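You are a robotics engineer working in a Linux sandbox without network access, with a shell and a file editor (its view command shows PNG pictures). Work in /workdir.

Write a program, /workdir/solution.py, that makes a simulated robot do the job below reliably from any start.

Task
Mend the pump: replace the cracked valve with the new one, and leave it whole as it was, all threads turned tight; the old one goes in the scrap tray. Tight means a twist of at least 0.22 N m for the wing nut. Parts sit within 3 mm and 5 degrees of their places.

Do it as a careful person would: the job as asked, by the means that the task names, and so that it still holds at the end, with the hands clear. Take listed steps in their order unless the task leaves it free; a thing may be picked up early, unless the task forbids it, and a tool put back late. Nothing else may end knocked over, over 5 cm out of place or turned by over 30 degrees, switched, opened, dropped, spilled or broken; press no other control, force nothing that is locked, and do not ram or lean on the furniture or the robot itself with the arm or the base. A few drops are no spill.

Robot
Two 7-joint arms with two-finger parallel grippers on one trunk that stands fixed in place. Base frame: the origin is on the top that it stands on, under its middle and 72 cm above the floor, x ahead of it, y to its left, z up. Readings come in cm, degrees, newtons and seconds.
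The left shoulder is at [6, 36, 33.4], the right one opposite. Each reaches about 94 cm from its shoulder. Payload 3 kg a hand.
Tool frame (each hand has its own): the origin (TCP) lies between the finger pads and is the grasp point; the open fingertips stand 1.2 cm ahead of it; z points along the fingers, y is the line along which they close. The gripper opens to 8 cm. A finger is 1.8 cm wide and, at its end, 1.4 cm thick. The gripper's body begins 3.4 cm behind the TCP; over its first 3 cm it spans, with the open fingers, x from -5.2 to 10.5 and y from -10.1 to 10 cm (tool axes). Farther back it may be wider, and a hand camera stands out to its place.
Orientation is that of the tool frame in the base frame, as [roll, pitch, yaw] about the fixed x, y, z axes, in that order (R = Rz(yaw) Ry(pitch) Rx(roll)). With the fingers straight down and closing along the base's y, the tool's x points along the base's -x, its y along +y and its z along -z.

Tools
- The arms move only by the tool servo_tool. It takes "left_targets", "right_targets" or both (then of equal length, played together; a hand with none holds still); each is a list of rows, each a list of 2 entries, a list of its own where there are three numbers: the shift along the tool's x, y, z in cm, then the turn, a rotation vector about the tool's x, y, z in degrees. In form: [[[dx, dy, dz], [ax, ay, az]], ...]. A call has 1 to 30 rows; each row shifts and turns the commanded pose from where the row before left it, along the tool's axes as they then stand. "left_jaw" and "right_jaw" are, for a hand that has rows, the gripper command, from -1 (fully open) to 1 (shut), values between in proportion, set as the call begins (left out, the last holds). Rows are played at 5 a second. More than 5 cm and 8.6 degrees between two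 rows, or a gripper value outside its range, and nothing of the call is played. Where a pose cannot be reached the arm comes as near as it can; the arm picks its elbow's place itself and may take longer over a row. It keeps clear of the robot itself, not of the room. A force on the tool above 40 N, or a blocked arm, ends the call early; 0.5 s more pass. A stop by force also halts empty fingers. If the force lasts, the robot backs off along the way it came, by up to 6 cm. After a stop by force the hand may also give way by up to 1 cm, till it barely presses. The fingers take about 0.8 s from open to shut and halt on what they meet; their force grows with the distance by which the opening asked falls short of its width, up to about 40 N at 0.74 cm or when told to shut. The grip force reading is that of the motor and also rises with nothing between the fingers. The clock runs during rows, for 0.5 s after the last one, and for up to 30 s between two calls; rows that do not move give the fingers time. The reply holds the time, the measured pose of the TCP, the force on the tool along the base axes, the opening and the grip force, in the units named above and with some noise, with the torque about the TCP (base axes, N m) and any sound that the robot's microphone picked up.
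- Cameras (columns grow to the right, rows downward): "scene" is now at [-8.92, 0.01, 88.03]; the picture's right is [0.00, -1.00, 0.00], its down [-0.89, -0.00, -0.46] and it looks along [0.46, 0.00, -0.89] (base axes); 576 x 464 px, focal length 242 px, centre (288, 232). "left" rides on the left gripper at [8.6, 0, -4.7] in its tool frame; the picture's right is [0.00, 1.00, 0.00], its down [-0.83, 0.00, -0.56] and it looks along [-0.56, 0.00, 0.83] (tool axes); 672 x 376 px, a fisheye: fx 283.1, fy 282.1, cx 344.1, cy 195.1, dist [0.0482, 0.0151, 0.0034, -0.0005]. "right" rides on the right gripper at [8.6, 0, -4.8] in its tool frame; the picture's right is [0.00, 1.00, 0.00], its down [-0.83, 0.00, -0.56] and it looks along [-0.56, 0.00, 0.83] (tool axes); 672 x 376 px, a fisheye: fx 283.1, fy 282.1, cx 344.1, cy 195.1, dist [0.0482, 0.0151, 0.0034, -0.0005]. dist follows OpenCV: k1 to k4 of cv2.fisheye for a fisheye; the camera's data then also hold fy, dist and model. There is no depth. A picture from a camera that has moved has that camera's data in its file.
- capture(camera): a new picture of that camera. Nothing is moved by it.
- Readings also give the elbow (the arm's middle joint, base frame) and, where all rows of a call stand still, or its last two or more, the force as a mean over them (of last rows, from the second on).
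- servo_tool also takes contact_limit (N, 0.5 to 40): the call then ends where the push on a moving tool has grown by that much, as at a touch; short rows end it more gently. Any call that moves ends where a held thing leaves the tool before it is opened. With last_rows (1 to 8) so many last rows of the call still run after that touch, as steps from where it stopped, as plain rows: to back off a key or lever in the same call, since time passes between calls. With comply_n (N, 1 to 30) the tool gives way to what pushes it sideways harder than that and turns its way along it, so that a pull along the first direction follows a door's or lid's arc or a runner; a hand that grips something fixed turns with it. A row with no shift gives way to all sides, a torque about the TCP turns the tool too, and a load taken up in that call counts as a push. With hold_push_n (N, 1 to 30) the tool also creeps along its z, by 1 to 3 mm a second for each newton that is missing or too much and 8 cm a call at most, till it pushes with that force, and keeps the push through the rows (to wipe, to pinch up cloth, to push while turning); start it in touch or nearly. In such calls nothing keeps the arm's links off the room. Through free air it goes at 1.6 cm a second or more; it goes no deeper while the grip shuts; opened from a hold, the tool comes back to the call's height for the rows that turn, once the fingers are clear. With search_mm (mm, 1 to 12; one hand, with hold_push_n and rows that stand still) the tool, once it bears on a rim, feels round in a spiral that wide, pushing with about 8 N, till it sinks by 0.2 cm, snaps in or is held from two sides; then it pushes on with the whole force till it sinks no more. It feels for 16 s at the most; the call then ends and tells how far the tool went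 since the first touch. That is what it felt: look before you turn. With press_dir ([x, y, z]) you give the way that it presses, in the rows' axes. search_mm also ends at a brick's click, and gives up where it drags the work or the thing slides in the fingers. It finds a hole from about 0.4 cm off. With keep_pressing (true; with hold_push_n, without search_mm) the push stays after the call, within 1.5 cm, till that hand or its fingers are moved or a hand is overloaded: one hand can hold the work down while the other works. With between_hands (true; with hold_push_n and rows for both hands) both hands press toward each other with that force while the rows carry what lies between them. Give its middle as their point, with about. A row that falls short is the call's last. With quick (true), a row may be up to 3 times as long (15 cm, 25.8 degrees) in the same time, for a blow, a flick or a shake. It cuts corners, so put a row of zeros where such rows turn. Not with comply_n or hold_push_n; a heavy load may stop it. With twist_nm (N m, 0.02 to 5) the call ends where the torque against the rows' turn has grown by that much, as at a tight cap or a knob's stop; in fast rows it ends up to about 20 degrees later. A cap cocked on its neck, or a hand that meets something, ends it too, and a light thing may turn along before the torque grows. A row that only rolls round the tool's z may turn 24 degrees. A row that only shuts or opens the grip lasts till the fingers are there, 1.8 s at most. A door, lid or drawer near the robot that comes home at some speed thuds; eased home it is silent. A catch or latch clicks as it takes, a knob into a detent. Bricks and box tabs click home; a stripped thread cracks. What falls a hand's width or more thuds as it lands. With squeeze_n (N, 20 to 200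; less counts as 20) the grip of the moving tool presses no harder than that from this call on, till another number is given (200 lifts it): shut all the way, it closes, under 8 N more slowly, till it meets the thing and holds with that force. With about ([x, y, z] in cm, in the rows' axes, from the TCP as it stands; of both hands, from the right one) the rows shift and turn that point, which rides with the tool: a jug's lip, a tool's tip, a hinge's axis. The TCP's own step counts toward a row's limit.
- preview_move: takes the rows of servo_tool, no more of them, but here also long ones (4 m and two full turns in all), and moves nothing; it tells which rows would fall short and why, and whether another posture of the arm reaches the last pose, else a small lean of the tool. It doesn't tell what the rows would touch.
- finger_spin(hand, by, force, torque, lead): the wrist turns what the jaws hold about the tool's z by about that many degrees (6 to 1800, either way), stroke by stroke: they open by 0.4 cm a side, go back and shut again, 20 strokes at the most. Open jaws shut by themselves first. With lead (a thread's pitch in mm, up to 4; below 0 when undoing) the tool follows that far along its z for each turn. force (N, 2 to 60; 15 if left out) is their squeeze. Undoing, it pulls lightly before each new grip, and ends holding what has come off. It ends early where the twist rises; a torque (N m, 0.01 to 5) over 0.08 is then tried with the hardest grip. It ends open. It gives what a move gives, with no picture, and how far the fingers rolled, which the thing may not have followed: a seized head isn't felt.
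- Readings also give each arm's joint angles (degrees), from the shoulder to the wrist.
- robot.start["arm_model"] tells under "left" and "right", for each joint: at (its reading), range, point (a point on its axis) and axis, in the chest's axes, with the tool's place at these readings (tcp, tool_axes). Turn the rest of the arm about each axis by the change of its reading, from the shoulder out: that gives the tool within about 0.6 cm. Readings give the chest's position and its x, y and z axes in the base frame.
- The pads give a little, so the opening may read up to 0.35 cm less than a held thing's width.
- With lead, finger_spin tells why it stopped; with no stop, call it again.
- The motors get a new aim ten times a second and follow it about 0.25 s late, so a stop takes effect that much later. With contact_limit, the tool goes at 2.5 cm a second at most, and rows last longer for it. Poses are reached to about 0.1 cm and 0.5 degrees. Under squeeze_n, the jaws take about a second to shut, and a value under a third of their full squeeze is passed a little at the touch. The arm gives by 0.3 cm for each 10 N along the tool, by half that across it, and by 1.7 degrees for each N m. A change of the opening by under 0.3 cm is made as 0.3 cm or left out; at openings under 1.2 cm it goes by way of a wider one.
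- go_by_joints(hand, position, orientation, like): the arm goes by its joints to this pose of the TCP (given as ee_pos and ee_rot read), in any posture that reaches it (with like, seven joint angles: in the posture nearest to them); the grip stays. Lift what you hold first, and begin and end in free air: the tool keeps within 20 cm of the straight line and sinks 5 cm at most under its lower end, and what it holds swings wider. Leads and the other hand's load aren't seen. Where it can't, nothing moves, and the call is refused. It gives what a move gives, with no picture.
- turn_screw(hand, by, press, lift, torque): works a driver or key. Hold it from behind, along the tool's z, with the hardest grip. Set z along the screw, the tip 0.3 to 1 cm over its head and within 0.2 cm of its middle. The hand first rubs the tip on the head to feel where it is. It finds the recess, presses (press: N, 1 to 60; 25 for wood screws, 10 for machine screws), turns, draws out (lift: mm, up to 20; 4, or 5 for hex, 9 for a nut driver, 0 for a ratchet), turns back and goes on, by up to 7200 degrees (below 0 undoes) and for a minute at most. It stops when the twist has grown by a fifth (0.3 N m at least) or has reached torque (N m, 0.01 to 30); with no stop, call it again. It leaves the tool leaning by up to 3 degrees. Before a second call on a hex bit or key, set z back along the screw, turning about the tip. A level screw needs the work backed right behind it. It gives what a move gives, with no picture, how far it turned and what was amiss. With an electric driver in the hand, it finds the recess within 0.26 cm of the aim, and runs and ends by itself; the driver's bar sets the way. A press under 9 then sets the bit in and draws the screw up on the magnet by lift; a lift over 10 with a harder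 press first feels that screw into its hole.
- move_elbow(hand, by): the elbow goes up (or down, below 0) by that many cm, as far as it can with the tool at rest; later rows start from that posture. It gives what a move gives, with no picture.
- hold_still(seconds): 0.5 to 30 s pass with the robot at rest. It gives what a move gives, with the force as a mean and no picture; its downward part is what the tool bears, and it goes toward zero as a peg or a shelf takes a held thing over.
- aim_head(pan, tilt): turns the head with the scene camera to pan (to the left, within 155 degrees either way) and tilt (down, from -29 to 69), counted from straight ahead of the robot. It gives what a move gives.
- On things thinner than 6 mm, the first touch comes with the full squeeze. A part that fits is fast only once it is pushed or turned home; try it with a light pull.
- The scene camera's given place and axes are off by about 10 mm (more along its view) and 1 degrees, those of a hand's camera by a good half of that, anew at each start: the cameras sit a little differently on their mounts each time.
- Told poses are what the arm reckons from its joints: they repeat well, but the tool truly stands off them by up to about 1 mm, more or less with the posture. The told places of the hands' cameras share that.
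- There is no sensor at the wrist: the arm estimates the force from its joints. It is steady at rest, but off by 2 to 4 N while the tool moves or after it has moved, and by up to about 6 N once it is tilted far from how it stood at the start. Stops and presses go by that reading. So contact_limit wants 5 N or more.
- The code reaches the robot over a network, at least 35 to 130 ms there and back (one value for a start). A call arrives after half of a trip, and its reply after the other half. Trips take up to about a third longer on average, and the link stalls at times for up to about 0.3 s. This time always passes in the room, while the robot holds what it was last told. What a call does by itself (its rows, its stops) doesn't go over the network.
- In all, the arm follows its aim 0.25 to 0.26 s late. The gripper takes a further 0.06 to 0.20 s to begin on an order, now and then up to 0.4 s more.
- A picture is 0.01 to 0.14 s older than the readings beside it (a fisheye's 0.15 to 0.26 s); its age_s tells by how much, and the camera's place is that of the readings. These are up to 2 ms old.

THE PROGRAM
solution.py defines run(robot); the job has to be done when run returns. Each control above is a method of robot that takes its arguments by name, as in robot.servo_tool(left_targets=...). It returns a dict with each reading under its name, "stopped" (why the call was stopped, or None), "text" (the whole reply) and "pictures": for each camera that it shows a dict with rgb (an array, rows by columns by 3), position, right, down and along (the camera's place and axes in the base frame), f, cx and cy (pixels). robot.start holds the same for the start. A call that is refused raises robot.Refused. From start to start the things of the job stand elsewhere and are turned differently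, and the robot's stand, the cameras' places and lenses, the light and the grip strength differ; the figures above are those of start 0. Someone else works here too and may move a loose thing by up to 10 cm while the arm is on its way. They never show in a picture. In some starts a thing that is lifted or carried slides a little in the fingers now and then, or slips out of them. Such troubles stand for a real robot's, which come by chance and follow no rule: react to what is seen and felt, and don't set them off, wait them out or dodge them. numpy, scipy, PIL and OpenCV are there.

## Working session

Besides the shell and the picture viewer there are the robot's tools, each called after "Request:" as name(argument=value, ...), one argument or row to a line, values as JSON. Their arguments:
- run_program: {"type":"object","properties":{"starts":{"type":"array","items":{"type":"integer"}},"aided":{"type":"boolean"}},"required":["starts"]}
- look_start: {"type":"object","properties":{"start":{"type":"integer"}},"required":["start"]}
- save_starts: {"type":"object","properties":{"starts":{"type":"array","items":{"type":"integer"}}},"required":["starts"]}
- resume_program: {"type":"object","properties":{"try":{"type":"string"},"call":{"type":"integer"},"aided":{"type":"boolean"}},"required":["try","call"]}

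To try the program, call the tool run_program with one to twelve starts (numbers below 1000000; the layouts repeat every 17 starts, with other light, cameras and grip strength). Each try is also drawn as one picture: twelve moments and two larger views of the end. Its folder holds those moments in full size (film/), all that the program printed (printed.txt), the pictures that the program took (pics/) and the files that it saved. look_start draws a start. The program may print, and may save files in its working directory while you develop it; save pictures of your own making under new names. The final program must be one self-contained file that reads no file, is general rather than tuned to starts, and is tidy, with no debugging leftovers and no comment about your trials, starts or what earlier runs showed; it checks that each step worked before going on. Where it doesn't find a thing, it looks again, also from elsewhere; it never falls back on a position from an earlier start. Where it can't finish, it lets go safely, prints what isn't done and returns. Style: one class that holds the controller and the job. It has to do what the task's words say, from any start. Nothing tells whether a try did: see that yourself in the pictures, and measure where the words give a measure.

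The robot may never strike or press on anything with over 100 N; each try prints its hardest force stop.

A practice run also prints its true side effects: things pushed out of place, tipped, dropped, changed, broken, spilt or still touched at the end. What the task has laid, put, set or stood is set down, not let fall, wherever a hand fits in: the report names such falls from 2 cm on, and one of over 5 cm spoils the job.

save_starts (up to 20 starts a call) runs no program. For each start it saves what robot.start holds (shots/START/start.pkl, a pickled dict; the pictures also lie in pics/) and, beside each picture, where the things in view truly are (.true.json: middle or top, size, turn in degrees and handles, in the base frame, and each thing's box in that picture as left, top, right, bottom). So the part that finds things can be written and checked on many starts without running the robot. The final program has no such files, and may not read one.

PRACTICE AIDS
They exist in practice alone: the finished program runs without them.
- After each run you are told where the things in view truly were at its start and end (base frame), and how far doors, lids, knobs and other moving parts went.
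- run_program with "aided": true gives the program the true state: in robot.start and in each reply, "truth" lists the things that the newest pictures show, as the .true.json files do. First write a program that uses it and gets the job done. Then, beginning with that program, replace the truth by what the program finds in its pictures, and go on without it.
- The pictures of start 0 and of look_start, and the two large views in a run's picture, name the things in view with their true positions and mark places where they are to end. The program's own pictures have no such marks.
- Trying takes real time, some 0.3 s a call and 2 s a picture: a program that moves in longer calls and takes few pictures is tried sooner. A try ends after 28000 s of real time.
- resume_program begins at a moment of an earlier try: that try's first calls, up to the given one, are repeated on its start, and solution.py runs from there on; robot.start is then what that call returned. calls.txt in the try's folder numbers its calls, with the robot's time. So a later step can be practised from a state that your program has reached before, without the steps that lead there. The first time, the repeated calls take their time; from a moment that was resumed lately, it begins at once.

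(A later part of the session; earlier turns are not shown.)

```bash
cd /workdir; wc -l src/*; cat src/build.sh; cat src/a_shapes*
```

```text
  166 src/a_shapes.py
  223 src/b_vision.py
    7 src/build.sh
  140 src/c_arm.py
  902 src/d_job.py
   99 src/z_dev.py
 1537 total
#!/bin/sh
# build.sh [dev [experiment.py]]
cd /workdir
cat src/a_shapes.py src/b_vision.py src/c_arm.py src/d_job.py > solution.py
[ "$1" = dev ] && cat src/z_dev.py >> solution.py
[ -n "$2" ] && cat "$2" >> solution.py
python -m py_compile solution.py && echo built $1 $(wc -l < solution.py) lines
"""Mends the rain barrel pump with the right arm.

The pump is taken apart (plunger, wing nuts, barrel), the cracked valve goes into the scrap tray,
the new one into the seat, and the pump is put together again in the leaflet's order.

Things are found by their colour and then located by fitting the edges of simple solid models to the
pictures. Moves are checked against a model of both arms and of what stands on the table before they
are played. Lengths are in cm, angles in degrees, and poses are 4x4 matrices in the base frame.
"""
from collections import namedtuple
from functools import lru_cache, partial
from itertools import product

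import cv2
import numpy as np
from scipy.optimize import least_squares
from scipy.spatial import ConvexHull, cKDTree
from scipy.spatial.transform import Rotation

# ------------------------------------------------------------------------------------------ poses


def pose(x=0.0, y=0.0, z=0.0, rx=0.0, ry=0.0, rz=0.0):
    """A pose from a shift and a rotation vector."""
    out = np.eye(4)
    out[:3, :3] = Rotation.from_rotvec([rx, ry, rz], degrees=True).as_matrix()
    out[:3, 3] = x, y, z
    return out


def twist(frame):
    """The shift and the rotation vector of a pose, as six numbers."""
    return np.r_[frame[:3, 3], Rotation.from_matrix(frame[:3, :3]).as_rotvec(degrees=True)]


def inv(frame):
    return np.linalg.inv(frame)


def apply(frame, points):
    """Points given in a frame (or in each of several frames), in the frame's parent."""
    turned = np.asarray(points, float) @ np.swapaxes(frame[..., :3, :3], -1, -2)
    return turned + (frame[:3, 3] if frame.ndim == 2 else frame[..., None, :3, 3])


def unit(vectors):
    return vectors / (np.linalg.norm(vectors, axis=-1, keepdims=True) + 1e-12)


def bearing(vector):
    return np.degrees(np.arctan2(vector[1], vector[0]))


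def wrap(angle, period=360.0):
    return (angle + period / 2) % period - period / 2


def tilt_of(frame):
    return np.degrees(np.arccos(np.clip(frame[2, 2], -1, 1)))


def hand_at(point, yaw, pitch=0.0, roll=0.0):
    """Fingers down at a point, the camera looking toward yaw; pitch leans about the closing axis."""
    return pose(*point[:3], rz=yaw) @ pose(ry=180) @ pose(rx=roll, ry=pitch)


def up(frame, height):
    return pose(z=height) @ frame


def nudged(frame, change):
    """The frame shifted, and turned about its own origin, along the base axes."""
    return pose(*(frame[:3, 3] + change[:3]), *change[3:]) @ pose(*-frame[:3, 3]) @ frame


def apart(first, second):
    """The distance and the angle between two poses."""
    change = twist(inv(first) @ second)
    return np.linalg.norm(change[:3]), np.linalg.norm(change[3:])


def close(first, second, distance, angle):
    return bool(np.all(np.less(apart(first, second), (distance, angle))))


def level_gap(first, second):
    """The distance between two poses as seen from above."""
    return np.linalg.norm((first - second)[:2, 3])


def lattice(spans, step):
    """Points a step apart that reach so far to both sides along x, y and z."""
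    axes = [step * np.arange(-round(span / step), round(span / step) + 1) for span in spans]
    return np.stack(np.meshgrid(*axes, indexing='ij'), -1).reshape(-1, 3)


# ----------------------------------------------------------------------------------------- models
# The pump's frame lies on the table under the barrel: x runs through the tie rods, y along the spout.
# A loose part has its origin in the middle of its underside.

ROD_X, ROD_TOP = 6.4, 20.33

Piece = namedtuple('Piece', 'corners edges sides planes colour')


def piece(corners, colour=''):
    """A convex piece: its edges, the two faces at each edge, and all its faces."""
    hull = ConvexHull(corners)
    faces = hull.equations
    found = np.array([(triangle[k - 1], triangle[k - 2], i, other)
                      for i, triangle in enumerate(hull.simplices)
                      for k, other in enumerate(hull.neighbors[i])
                      if other > i and faces[i, :3] @ faces[other, :3] < 0.9999])
    return Piece(corners[hull.vertices], corners[found[:, :2]], faces[found[:, 2:]],
                 np.unique(faces.round(5), axis=0), colour)


def drum(radius, bottom, top, x=0.0, y=0.0, sides=32):
    angles = np.arange(sides) * 2 * np.pi / sides
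    radius *= 1 + np.pi ** 2 / (3 * sides ** 2)
    return np.array([(x + radius * np.cos(a), y + radius * np.sin(a), z) for z in (bottom, top) for a in angles])


def block(xs, ys, zs):
    return np.array([(x, y, z) for x in xs for y in ys for z in zs], float)


def hole(radius, z, x=0.0):
    """The rim of a hole, drawn on the face at height z."""
    return piece(drum(radius, z - 0.03, z + 0.002, x))


def placed(model, frame):
    return [piece(apply(frame, part.corners), part.colour) for part in model]


WING = ((0.75, 0.3), (1.47, 0.8), (1.89, 1.98), (1.63, 2.35), (1.13, 2.35), (0.75, 1.1))
KNOB = np.r_[drum(1.3, 0.34, 1.82), drum(1.09, 1.82, 2.04)]
MODELS = {
    'foot': [piece(block((-9.46, 9.46), (-5.46, 5.46), (0, 1.74)), 'wood'),
             piece(drum(4.58, 1.74, 2.3), 'green'),
             piece(np.vstack([block((-x, x), (-y, y), (4.27, 4.96))
                              for x, y in ((1.2, 3.03), (7.36, 1.29), (7.74, 0.8))]), 'green'),
             piece(drum(3.45, 4.96, 5.84), 'green'), hole(2.61, 5.84),
             *(piece(drum(0.4, 5.4, ROD_TOP, x, sides=16)) for x in (-ROD_X, ROD_X))],
    'barrel': [piece(drum(2.5, 0, 11.0), 'brass'),
               piece(drum(3.08, 11.0, 14.5), 'green'), hole(2.48, 14.5),
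               piece(block((-7.85, 7.85), (-1.36, 1.36), (12.58, 13.5)), 'green'),
               *(hole(0.51, 13.5, x) for x in (-ROD_X, ROD_X)),
               piece(drum(0.81, 2.5, 7.4, y=12.2, sides=16)[:, [0, 2, 1]], 'green'),
               piece(drum(0.78, 9.4, 11.4, y=8.4, sides=16), 'green')],
    'plunger': [piece(drum(2.12, 0, 1.5), 'orange'), piece(drum(0.3, 1.5, 14.5, sides=12)),
                piece(drum(3.0, 10.0, 10.37), 'green'),
                piece(np.r_[drum(0.9, -3.3, 3.3, x=15.15, sides=20),
                            drum(0.6, -3.6, 3.6, x=15.15, sides=20)][:, ::-1], 'wood')],
    'nut': [piece(drum(0.845, 0, 1.1, sides=24), 'brass'), hole(0.42, 1.1),
            *(piece(np.array([(side * x, y, z) for x, z in WING for y in (-0.19, 0.19)]), 'brass')
              for side in (-1, 1))],
    'old valve': [piece(drum(2.5, 0, 0.34), 'rubber'), piece(KNOB, 'rust')],
    'new valve': [piece(drum(2.5, 0, 0.34), 'orange'), piece(KNOB), hole(1.09, 2.04)],
    'tray': [piece(np.vstack([drum(0.9, 0, 2.15, x, y, 16) for x in (-5.05, 5.05) for y in (-4.0, 4.0)]), 'steel')],
    'leaflet': [piece(np.r_[block((-21, 21), (9.4, 9.6), (0,)), block((-21, 21), (-5.6, -5.4), (26.5,))], 'paper'),
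                piece(block((-21, 21), (-9.6, 9.4), (0, 0.1)))],
    'finger': [piece(block((-0.95, 0.95), (0, 1.5), (-0.7, 1.25))),
               piece(np.r_[block((-1, 1), (0.8, 1.8), (-0.6,)), block((-1.1, 1.1), (1.4, 3.0), (-3.4,))])],
}
```

```bash
cd /workdir; cat src/b_vision*; cat src/c_arm*
```

```text
# ----------------------------------------------------------------------------------------- vision

View = namedtuple('View', 'lens camera image colours robot hidden')
Outline = namedtuple('Outline', 'points outward colours')
Sighting = namedtuple('Sighting', 'frame score share')

# log(R/G), log(G/B) and log(G), each less that of the table top: means and spreads
COLOURS = {
    'table': ((-0.02, -0.05, -0.25), (0.07, 0.13, 0.5)),
    'green': ((-0.45, 0.1, -1.2), (0.2, 0.25, 0.6)),
    'shaded green': ((-0.12, 0.42, -1.5), (0.1, 0.15, 0.4)),
    'wood': ((0.19, 0.22, -0.6), (0.07, 0.12, 0.5)),
    'brass': ((0.2, 0.8, -0.8), (0.13, 0.3, 0.7)),
    'orange': ((0.38, 0.35, -0.7), (0.11, 0.2, 0.5)),
    'rust': ((0.48, 0.09, -0.9), (0.12, 0.13, 0.55)),
    'rubber': ((0.08, -0.1, -1.35), (0.1, 0.14, 0.5)),
}


def tints(image):
    logs = np.log(image + 6)
    return np.stack([logs[..., 0] - logs[..., 1], logs[..., 1] - logs[..., 2], logs[..., 1]], -1)


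def colour_chances(image, table, rim):
    """For each colour, a picture of how likely each pixel is to have it.
    Steel and paper only show by being darker, and bluer, than what is around them."""
    seen = tints(cv2.GaussianBlur(image, (0, 0), 0.6)) - table
    fits = np.array([np.exp(-0.5 * (((seen - mean) / spread) ** 2).sum(-1)) for mean, spread in COLOURS.values()])
    rims = cv2.morphologyEx(seen[..., 2], cv2.MORPH_BLACKHAT, np.ones((rim, rim), np.uint8))
    grey = -6 * seen[..., :2].sum(-1)
    chances = dict(zip(COLOURS, fits / (fits.sum(0) + 0.02)))
    return dict(chances, green=chances['green'] + chances['shaded green'], paper=grey.clip(-0.5, 1.5),
                steel=(2.5 * rims).clip(max=0.6) + 0.6 * grey.clip(-0.5, 2.5))


def project(lens, points):
    """Pixels of points in the camera's frame, and whether they are in the picture."""
    across = np.hypot(points[..., 0], points[..., 1]) + 1e-9
    angle = np.arctan2(across, points[..., 2])
    if 'dist' in lens:
        scale = angle * np.polyval([*lens['dist'][::-1], 1], angle.clip(max=1.5) ** 2) / across
    else:
        scale = np.tan(angle.clip(max=1.4)) / across
    pixels = points[..., :2] * scale[..., None] * (lens['f'], lens.get('fy', lens['f'])) + (lens['cx'], lens['cy'])
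    size = np.array(lens['rgb'].shape[1::-1])
    return pixels, (angle < 1.03) & ((pixels > 3) & (pixels < size - 4)).all(-1)


def shadow_mask(lens, camera, clouds):
    """The pixels behind convex things, each given by its corners."""
    mask = np.zeros(lens['rgb'].shape[:2], np.uint8)
    for cloud in clouds:
        points = apply(inv(camera), cloud)
        if (points[:, 2] > 0).mean() > 0.5:
            cv2.fillConvexPoly(mask, cv2.convexHull(project(lens, points)[0].round().astype(np.int32)), 1)
    return cv2.dilate(mask, np.ones((3, 3), np.uint8)) > 0


def in_sight(view, points):
    """Row and column of points in the base frame, and whether nothing known hides them."""
    pixels, seen = project(view.lens, apply(inv(view.camera), points))
    cells = tuple(np.moveaxis((pixels * seen[..., None]).round().astype(int), -1, 0)[::-1])
    return cells, seen & ~view.hidden[cells]


def depths(model, eye, points):
    """Where the rays from the eye enter each piece: 1 is at the point, infinity a miss."""
    out = []
    for part in model:
        normals, offsets = part.planes[:, :3], part.planes[:, 3] + 0.02
        rate = (points - eye) @ normals.T
        cross = -(normals @ eye + offsets) / (rate + 1e-12)
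        enter, leave = np.where(rate < 0, cross, 0).max(1), np.where(rate < 0, np.inf, cross).min(1)
        out.append(np.where(enter < leave, enter, np.inf))
    return np.array(out)


def outline(model, frame, view, spacing):
    """Points on the model's visible edges, so many pixels apart, each with a one pixel step off its piece."""
    eye = (inv(frame) @ view.camera)[:, 3]
    edges, owners = [], []
    for index, part in enumerate(model):
        facing = part.sides @ eye > 0
        crease = (part.sides[:, 0, :3] * part.sides[:, 1, :3]).sum(1) < 0.7
        edges.append(part.edges[(facing.sum(1) == 1) | (facing.all(1) & crease)])
        owners += [index] * len(edges[-1])
    edges, eye = np.concatenate(edges), eye[:3]
    rays = unit(edges - eye)
    run = np.r_[0, np.cumsum(np.linalg.norm(rays[:, 1] - rays[:, 0], axis=1)) * view.lens['f'] / spacing]
    at = np.interp(np.arange(0.5, run[-1]), run, np.arange(len(run)))
    first, last = np.moveaxis(edges[at.astype(int)], 1, 0)
    owners = np.array(owners)[at.astype(int)]
    points = first + (last - first) * (at % 1)[:, None]
    outward = unit(np.cross(points - eye, last - first))
    middles = np.array([part.corners.mean(0) for part in model])[owners]
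    outward *= (np.sign(((points - middles) * outward).sum(1)) * np.linalg.norm(points - eye, axis=1))[:, None]
    seen = depths(model, eye, points).min(0) > 1
    colours = np.array([part.colour for part in model])[owners]
    return Outline(points[seen], outward[seen] / view.lens['f'], colours[seen])


def colour_probes(model, frame, view, gap):
    """Pairs of points, gap pixels within and without the model's coloured patches, and each patch's colour."""
    line = outline(model, frame, view, 1.5 * gap)
    pairs = line.points + np.array([-gap, gap])[:, None, None] * line.outward
    eye = (inv(frame) @ view.camera)[:3, 3]
    names = np.array([part.colour for part in model] + [''])
    within, without = (names[np.r_[depths(model, eye, side), np.full((1, len(side)), 9)].argmin(0)] for side in pairs)
    useful = (within == line.colours) & (without != line.colours) & (line.colours != '')
    return apply(frame, pairs[:, useful]), line.colours[useful]


def search(model, guesses, shifts, step, view):
    """Tries each guessed pose at all shifts; gives each at the shift where its coloured patches fit best,
    with a score up to 1, the best first."""
    distance = np.linalg.norm(guesses[0][:3, 3] - view.camera[:3, 3])
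    gap = max(1.3, step * view.lens['f'] / distance)
    names = sorted({part.colour for part in model} - {''})
    chances = np.array([cv2.GaussianBlur(view.colours[name], (0, 0), gap / 2.5) for name in names])

    def scores(pairs, colours, moves):
        cells, seen = in_sight(view, pairs + moves[:, None, None])
        found, seen = chances[(np.searchsorted(names, colours), *cells)], seen.all(1)
        return ((found[:, 0] - found[:, 1]).clip(-1, 1) * seen).sum(1) / np.maximum(seen.sum(1), 0.6 * len(colours) + 2)

    best = []
    for guess in guesses:
        pairs, colours = colour_probes(model, guess, view, gap)
        likely = shifts
        for probes, kept in ((6, 4000), (24, 100), (len(colours) + 1, 1)):
            if len(likely) > kept or kept == 1:
                few = slice(0, None, len(colours) // probes + 1)
                score = np.concatenate([scores(pairs[:, few], colours[few], some)
                                        for some in np.array_split(likely, len(likely) // 2000 + 1)])
                likely = likely[np.argsort(-score)[:kept]]
        best.append((pose(*likely[0]) @ guess, score.max()))
    return sorted(best, key=lambda found: -found[1])


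def nearest_edges(image, pixels, normals, reach):
    """How far along its normal each pixel is from an edge in the picture, and that edge's contrast."""
    steps = np.arange(-reach - 1.5, reach + 1.6, 0.5)
    profile = 0
    for aside in (-1.2, 0, 1.2):
        start = pixels + aside * normals[:, ::-1] * (1, -1)
        grid = (start[:, None] + steps[:, None] * normals[:, None]).astype(np.float32)
        profile = profile + cv2.remap(image, grid, None, cv2.INTER_CUBIC, borderMode=cv2.BORDER_REPLICATE) / 3
    slope = np.linalg.norm(profile[:, 4:] - profile[:, :-4], axis=2)
    contrast = (slope / (np.linalg.norm(profile[:, 4:] + profile[:, :-4], axis=2) / 2 + 30))[:, 1:-1]
    before, here, after, steps = slope[:, :-2], slope[:, 1:-1], slope[:, 2:], steps[3:-3]
    contrast = contrast * ((here >= before) & (here > after))
    best = np.arange(len(here)), (contrast.clip(max=0.3) * np.exp(-0.5 * (steps / (0.6 * reach)) ** 2)).argmax(1)
    bend = np.minimum(before[best] - 2 * here[best] + after[best], -1e-6)
    return steps[best[1]] + 0.25 * ((before[best] - after[best]) / bend).clip(-1, 1), contrast[best]


def fit(model, frame, views, slack, camera_slack=(1e-6,) * 6, reaches=(5, 4, 3, 3, 2, 2)):
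    """Fits the model's edges to the pictures. The slacks say how far the pose, and the camera on its mount,
    may be off. Gives the pose, the camera's change and the share of edges that were found."""
    prior = np.diag(1 / np.r_[slack, camera_slack] ** 2)
    change = np.zeros(12)
    for reach in reaches:
        normal, pull, found = prior.copy(), -prior @ change, [False]
        now = nudged(frame, change[:6])
        for view in views:
            line = outline(model, now, view, 3.0)
            seen = in_sight(view, apply(now, line.points))[1]
            if not seen.any():
                continue
            to_camera = inv(view.camera @ pose(*change[6:]))
            points, outward = apply(now, line.points[seen]), line.outward[seen] @ now[:3, :3].T
            local = apply(to_camera, points)
            pixels = project(view.lens, local)[0]
            along = unit(np.cross(local, outward @ to_camera[:3, :3].T))
            normals = unit(project(view.lens, local + 0.01 * along)[0] - pixels)[:, ::-1] * (1, -1)
            offsets, contrast = nearest_edges(view.image, pixels, normals, reach)
            rate = np.stack([((project(view.lens, local + 1e-4 * axis)[0] - pixels) * normals).sum(1) / 1e-4
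                             for axis in np.eye(3)], 1)
            in_base = rate @ to_camera[:3, :3]
            slopes = np.c_[in_base, np.radians(np.cross(points - now[:3, 3], in_base)),
                           -rate, -np.radians(np.cross(local, rate))]
            scale = max(0.6, reach / 3)
            weights = ((contrast - 0.03) / 0.15).clip(0, 1) / (1 + (offsets / scale) ** 2) ** 2 / (3 * scale ** 2)
            normal += slopes.T @ (slopes * weights[:, None])
            pull += slopes.T @ (weights * offsets)
            found += list((np.abs(offsets) < 1.2) & (contrast > 0.05))
        change += np.linalg.solve(normal, pull)
    return nudged(frame, change[:6]), change[6:], np.mean(found)


def locate(model, guesses, spans, step, turns, view, slack, rivals=1):
    """Searches round the guesses; for so many of the best, narrows the shift and the turns (rotation vectors)
    down and fits the edges. Gives the winner's pose, the score of its colours and the share of its edges."""
    def narrowed(frame, score):
        for part, turn in product((1 / 2, 1 / 4, 1 / 8), turns):
            turned = [nudged(frame, np.r_[0, 0, 0, turn] * part * count) for count in (0, -1, 1, -2, 2)]
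            shifts = lattice(np.minimum(spans, 2 * step * part), step * part)
            frame, score = search(model, turned, shifts, step * part, view)[0]
        frame, _, share = fit(model, frame, [view], slack)
        return Sighting(frame, score, share)

    best = search(model, guesses, lattice(spans, step), step, view)[:rivals]
    return max((narrowed(*found) for found in best), key=merit)


def merit(sighting):
    return sighting.score + 2 * sighting.share


def flap_turn(view, frame):
    """How far the new valve is turned from this frame: the cut round its flap is a dark ring, open at the hinge."""
    rings = np.array([drum(radius, 0.36, 0.36, sides=360)[:360] for radius in np.arange(1.6, 2.0, 0.04)])
    eye = (inv(frame) @ view.camera)[:3, 3]
    seen = in_sight(view, apply(frame, rings))[1].all(0) & (depths(MODELS['new valve'], eye, rings[0]).min(0) > 1)
    pixels = project(view.lens, apply(inv(view.camera) @ frame, rings))[0].astype(np.float32)
    light = cv2.remap(view.image, pixels, None, cv2.INTER_CUBIC).sum(-1) + 10
    depth = 1 - light.min(0) / np.minimum(light[0], light[-1])
    usual = np.percentile(depth[seen], 65) if seen.any() else 0
    cut = (depth.clip(max=usual) - usual / 2) * seen
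    hinge = np.abs(wrap(np.arange(360) - np.arange(360)[:, None] - 270)) < 32
    return np.argmin(hinge @ cut)

# -------------------------------------------------------------------------------------------- arm

SHOULDER, LEFT_SHOULDER = np.array([6.0, -36.0, 0.0]), np.array([6.0, 36.0, 0.0])
LINKS = ((0, 33.4, 0), (0, 0, -90), (0, 31.6, 90), (8.25, 0, 90), (-8.25, 38.4, -90), (0, 0, 90), (8.8, 0, 90))
JOINT_SIGN, JOINT_ZERO = np.array([1, 1, 1, -1, 1, -1, 1]), np.array([0, 0, 0, 0, 0, 180, 45])
FLANGE = pose(z=20.7, rz=135)
MIRROR = np.diag([1.0, -1.0, 1.0, 1.0])
# The arm's hull as rows of balls: link (8 is the hand), first centre, last centre, radius, number
HULL = (
    (0, (0, 0, 3), (0, 0, 12), 6.6, 3), (0, (-9, -3, 3), (-9, 3, 3), 6.4, 2), (0, (-5, -3, 3), (-5, 3, 3), 6.4, 2),
    (1, (0, 0, -19), (0, 0, -13), 5.6, 2), (1, (0, -1.8, -9.7), (0, -7.4, 0), 5.6, 4),
    (1, (0, -3, 0), (0, -1, -5), 5.6, 2), (2, (0, 0, 7.4), (0, -13, 0), 5.6, 5), (2, (0, 0, 3), (0, -5, 1), 5.6, 2),
    (2, (0, -16, 0), (0, -19, 0), 5.6, 2), (3, (0, 0, -10), (8.25, 5.6, 0), 5.6, 5),
    (3, (8.25, 2, 0), (4, 1, -5), 5.6, 2), (4, (0, 0, 5.6), (-8.25, 10, 0), 5.6, 5), (4, (0, 0, 2), (-4, 5, 1), 5.6, 2),
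    (5, (0, 0, -26), (0, 0, -22), 5.6, 2), (5, (0, 3, -18), (0, 3, -18), 5.4, 1),
    (5, (0, 6.5, -14), (0, 9, -5), 3.8, 4), (5, (0, 5.5, 0), (0, 8, 0), 5.2, 2), (6, (0, 0, 0), (8.8, 0, 0), 5.1, 4),
    (6, (8.8, 3.9, 0), (8.8, 3.9, 0), 4.8, 1), (7, (0, 0, 4), (0, 0, 7.5), 4.6, 2),
    (7, (3.3, 3.3, 8.3), (5.5, 5.5, 8.5), 2.5, 2), (8, (0, -7.7, -5.9), (0, 7.7, -5.9), 2.7, 9),
    (8, (0, -7.5, -8.2), (0, 7.5, -8.2), 3.1, 7), (8, (-3.9, 0, -5.2), (-3.9, 0, -7), 2.4, 2),
    (8, (9.2, 0, -5.8), (9.2, 0, -5.8), 2.3, 1), (8, (3.5, 0, -8.7), (7, 0, -6.9), 1.0, 4))
BALL_LINK = np.concatenate([[link] * count for link, *_, count in HULL])
BALL_CENTRE = np.concatenate([np.linspace(first, last, count) for _, first, last, _, count in HULL])
BALL_RADIUS = np.concatenate([[radius] * count for *_, radius, count in HULL])
BALL_CORNERS = unit(np.array([v for v in block(*[(-1, 0, 1)] * 3) if v.any()]))
MAST = [drum(5, 0, 6.5), drum(4, 6, 9), block((-9.5, 7.6), (-2.6, 2.6), (8.3, 11.3)),
        apply(pose(-1, 0, 11, ry=-11.5), drum(1.8, 0, 66, sides=12))]


def sided(hand, frame):
    """A pose as it is for the right hand, or mirrored for the left one."""
    return frame if hand == 'right' else MIRROR @ frame @ MIRROR


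def link_frames(joints):
    """The frames of the right arm's foot, seven links and tool, for any array of joint readings."""
    angles = np.radians(np.asarray(joints, float) * JOINT_SIGN + JOINT_ZERO)
    frames = [np.broadcast_to(pose(*SHOULDER), (*angles.shape[:-1], 4, 4))]
    for (across, along, bend), angle in zip(LINKS, np.moveaxis(angles, -1, 0)):
        turn = np.zeros_like(frames[0]) + np.eye(4)
        turn[..., 0, 0] = turn[..., 1, 1] = np.cos(angle)
        turn[..., 0, 1], turn[..., 1, 0], turn[..., 2, 3] = -np.sin(angle), np.sin(angle), along
        frames.append(frames[-1] @ pose(x=across, rx=bend) @ turn)
    return np.stack([*frames, frames[-1] @ FLANGE], -3)


def ball_centres(frames):
    return apply(frames[..., BALL_LINK, :, :], BALL_CENTRE[:, None])[..., 0, :]


def follow(joints, targets, limits, rounds):
    """The joints with which each arm reaches its target by the least motion, and whether it does."""
    for _ in range(rounds):
        frames = link_frames(joints)
        tool, axes = frames[:, 8], frames[:, 1:8, :3, 2] * JOINT_SIGN[:, None]
        slopes = np.concatenate([np.cross(axes, tool[:, None, :3, 3] - frames[:, 1:8, :3, 3]) / 20, axes], 2)
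        turn = Rotation.from_matrix(targets[:, :3, :3] @ np.swapaxes(tool[:, :3, :3], 1, 2))
        error = np.c_[(targets - tool)[:, :3, 3] / 20, turn.as_rotvec()]
        step = (slopes @ np.linalg.solve(np.swapaxes(slopes, 1, 2) @ slopes + 1e-3 * np.eye(6), error[..., None]))[..., 0]
        step *= 0.4 / np.abs(step).max(1, keepdims=True).clip(0.4)
        joints = (joints + np.degrees(step)).clip(limits[:, 0] + 3, limits[:, 1] - 3)
    return joints, np.linalg.norm(error, axis=1) < 0.01


def heading(frame):
    """The yaw that hand_at would have been given for this pose of the hand."""
    return bearing(frame[:3, 1]) - 90


def rough_posture(frame):
    """Joints near those that reach this pose with the elbow up."""
    toward = bearing(apply(frame, (0, 0, -20)) - SHOULDER)
    return [toward, 15, 0, 135, 0, 30, (toward - heading(frame) + 225) % 360 - 225]


def wrist_strain(frame):
    """A cost that grows as the last joint would near an end of its range in this pose."""
    return ((rough_posture(frame)[6] + 45) / 125) ** 4


def straight(start, end, step=4.0, turn=8.0):
    """The poses of a straight move, one for each row."""
    spin = twist(inv(start) @ end)[3:]
    count = max(np.linalg.norm((end - start)[:3, 3]) / step, np.linalg.norm(spin) / turn, 1)
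    return [pose(*part * (end - start)[:3, 3]) @ start @ pose(0, 0, 0, *part * spin)
            for part in np.linspace(0, 1, int(np.ceil(count)) + 1)[1:]]


def descent(goal, height):
    return [up(goal, rest) for rest in np.linspace(height, 0, int(height / 4) + 2)]


def stroke(frame, grip, turn, step):
    """The hand's poses as it turns a thing clockwise."""
    return [frame @ pose(rz=-angle) @ grip for angle in range(0, turn + 1, step)]


def orbit(hand, turns):
    """The hand's poses as the shut fingertips circle a nut's hub; turn 0 lies toward the hand's yaw."""
    angles = np.linspace(0, 2 * np.pi, 361)
    rim = np.c_[np.cos(angles), np.sin(angles)]
    path = np.sign(rim.round(6)) * (0.9, 1.4) + 1.25 * rim
    run = np.r_[0, np.cumsum(np.linalg.norm(np.diff(path, axis=0), axis=1))]
    points = np.transpose([np.interp(np.mod(turns, 1), run / run[-1], side) for side in (*path.T, 0 * run)])
    return [pose(*shift) @ hand for shift in apply(pose(rz=heading(hand)), points)]


def swing_over(start, end, turn, height, bulge):
    """The poses of a move round the shoulder: up to a height, across and out by a bulge, and down.
    The hand's yaw changes by turn on the way across; its lean is reckoned from the shoulder."""
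    def numbers(frame, yaw):
        x, y, z = frame[:3, 3] - SHOULDER
        outward = pose(rz=bearing((x, y)))
        lean = twist(inv(outward) @ frame @ inv(hand_at((0, 0, 0), yaw)) @ outward)[3:]
        return np.r_[np.hypot(x, y), np.arctan2(y, x), z, yaw, lean]

    first, last = numbers(start, heading(start)), numbers(end, heading(start) + turn)
    first[2], last[2] = max(first[2], height), max(last[2], height)
    length = np.linalg.norm((last - first)[:3] * (1, max(first[0], last[0]) + bulge, 1)) + 2 * bulge
    path = [start]
    for part in np.linspace(0, 1, int(max(length / 4, (abs(turn) + np.linalg.norm((last - first)[4:])) / 8)) + 2):
        radius, angle, z, yaw, *lean = first + part * (last - first)
        outward, radius = np.degrees(angle), radius + bulge * np.sin(np.pi * part)
        frame = pose(*SHOULDER, rz=outward) @ pose(radius, 0, z, *lean) @ hand_at((0, 0, 0), yaw - outward)
        path += straight(path[-1], frame, 4.9, 8.5)
    return path[1:] + straight(path[-1], end)


def skin(corners, spacing):
    """Points all over the surface of a convex thing."""
    points = []
    for triangle in corners[ConvexHull(corners).simplices]:
        count = int(np.linalg.norm(triangle - triangle[[1, 2, 0]], axis=1).max() / spacing) + 1
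        shares = np.array([(i, j, count - i - j) for i in range(count + 1) for j in range(count + 1 - i)])
        points.append(shares @ triangle / count)
    points = np.concatenate(points)
    return points[np.unique((points / (0.6 * spacing)).round(), axis=0, return_index=True)[1]]


MAST_SURFACE = cKDTree(np.concatenate([skin(corners, 1.0) for corners in MAST]))
```

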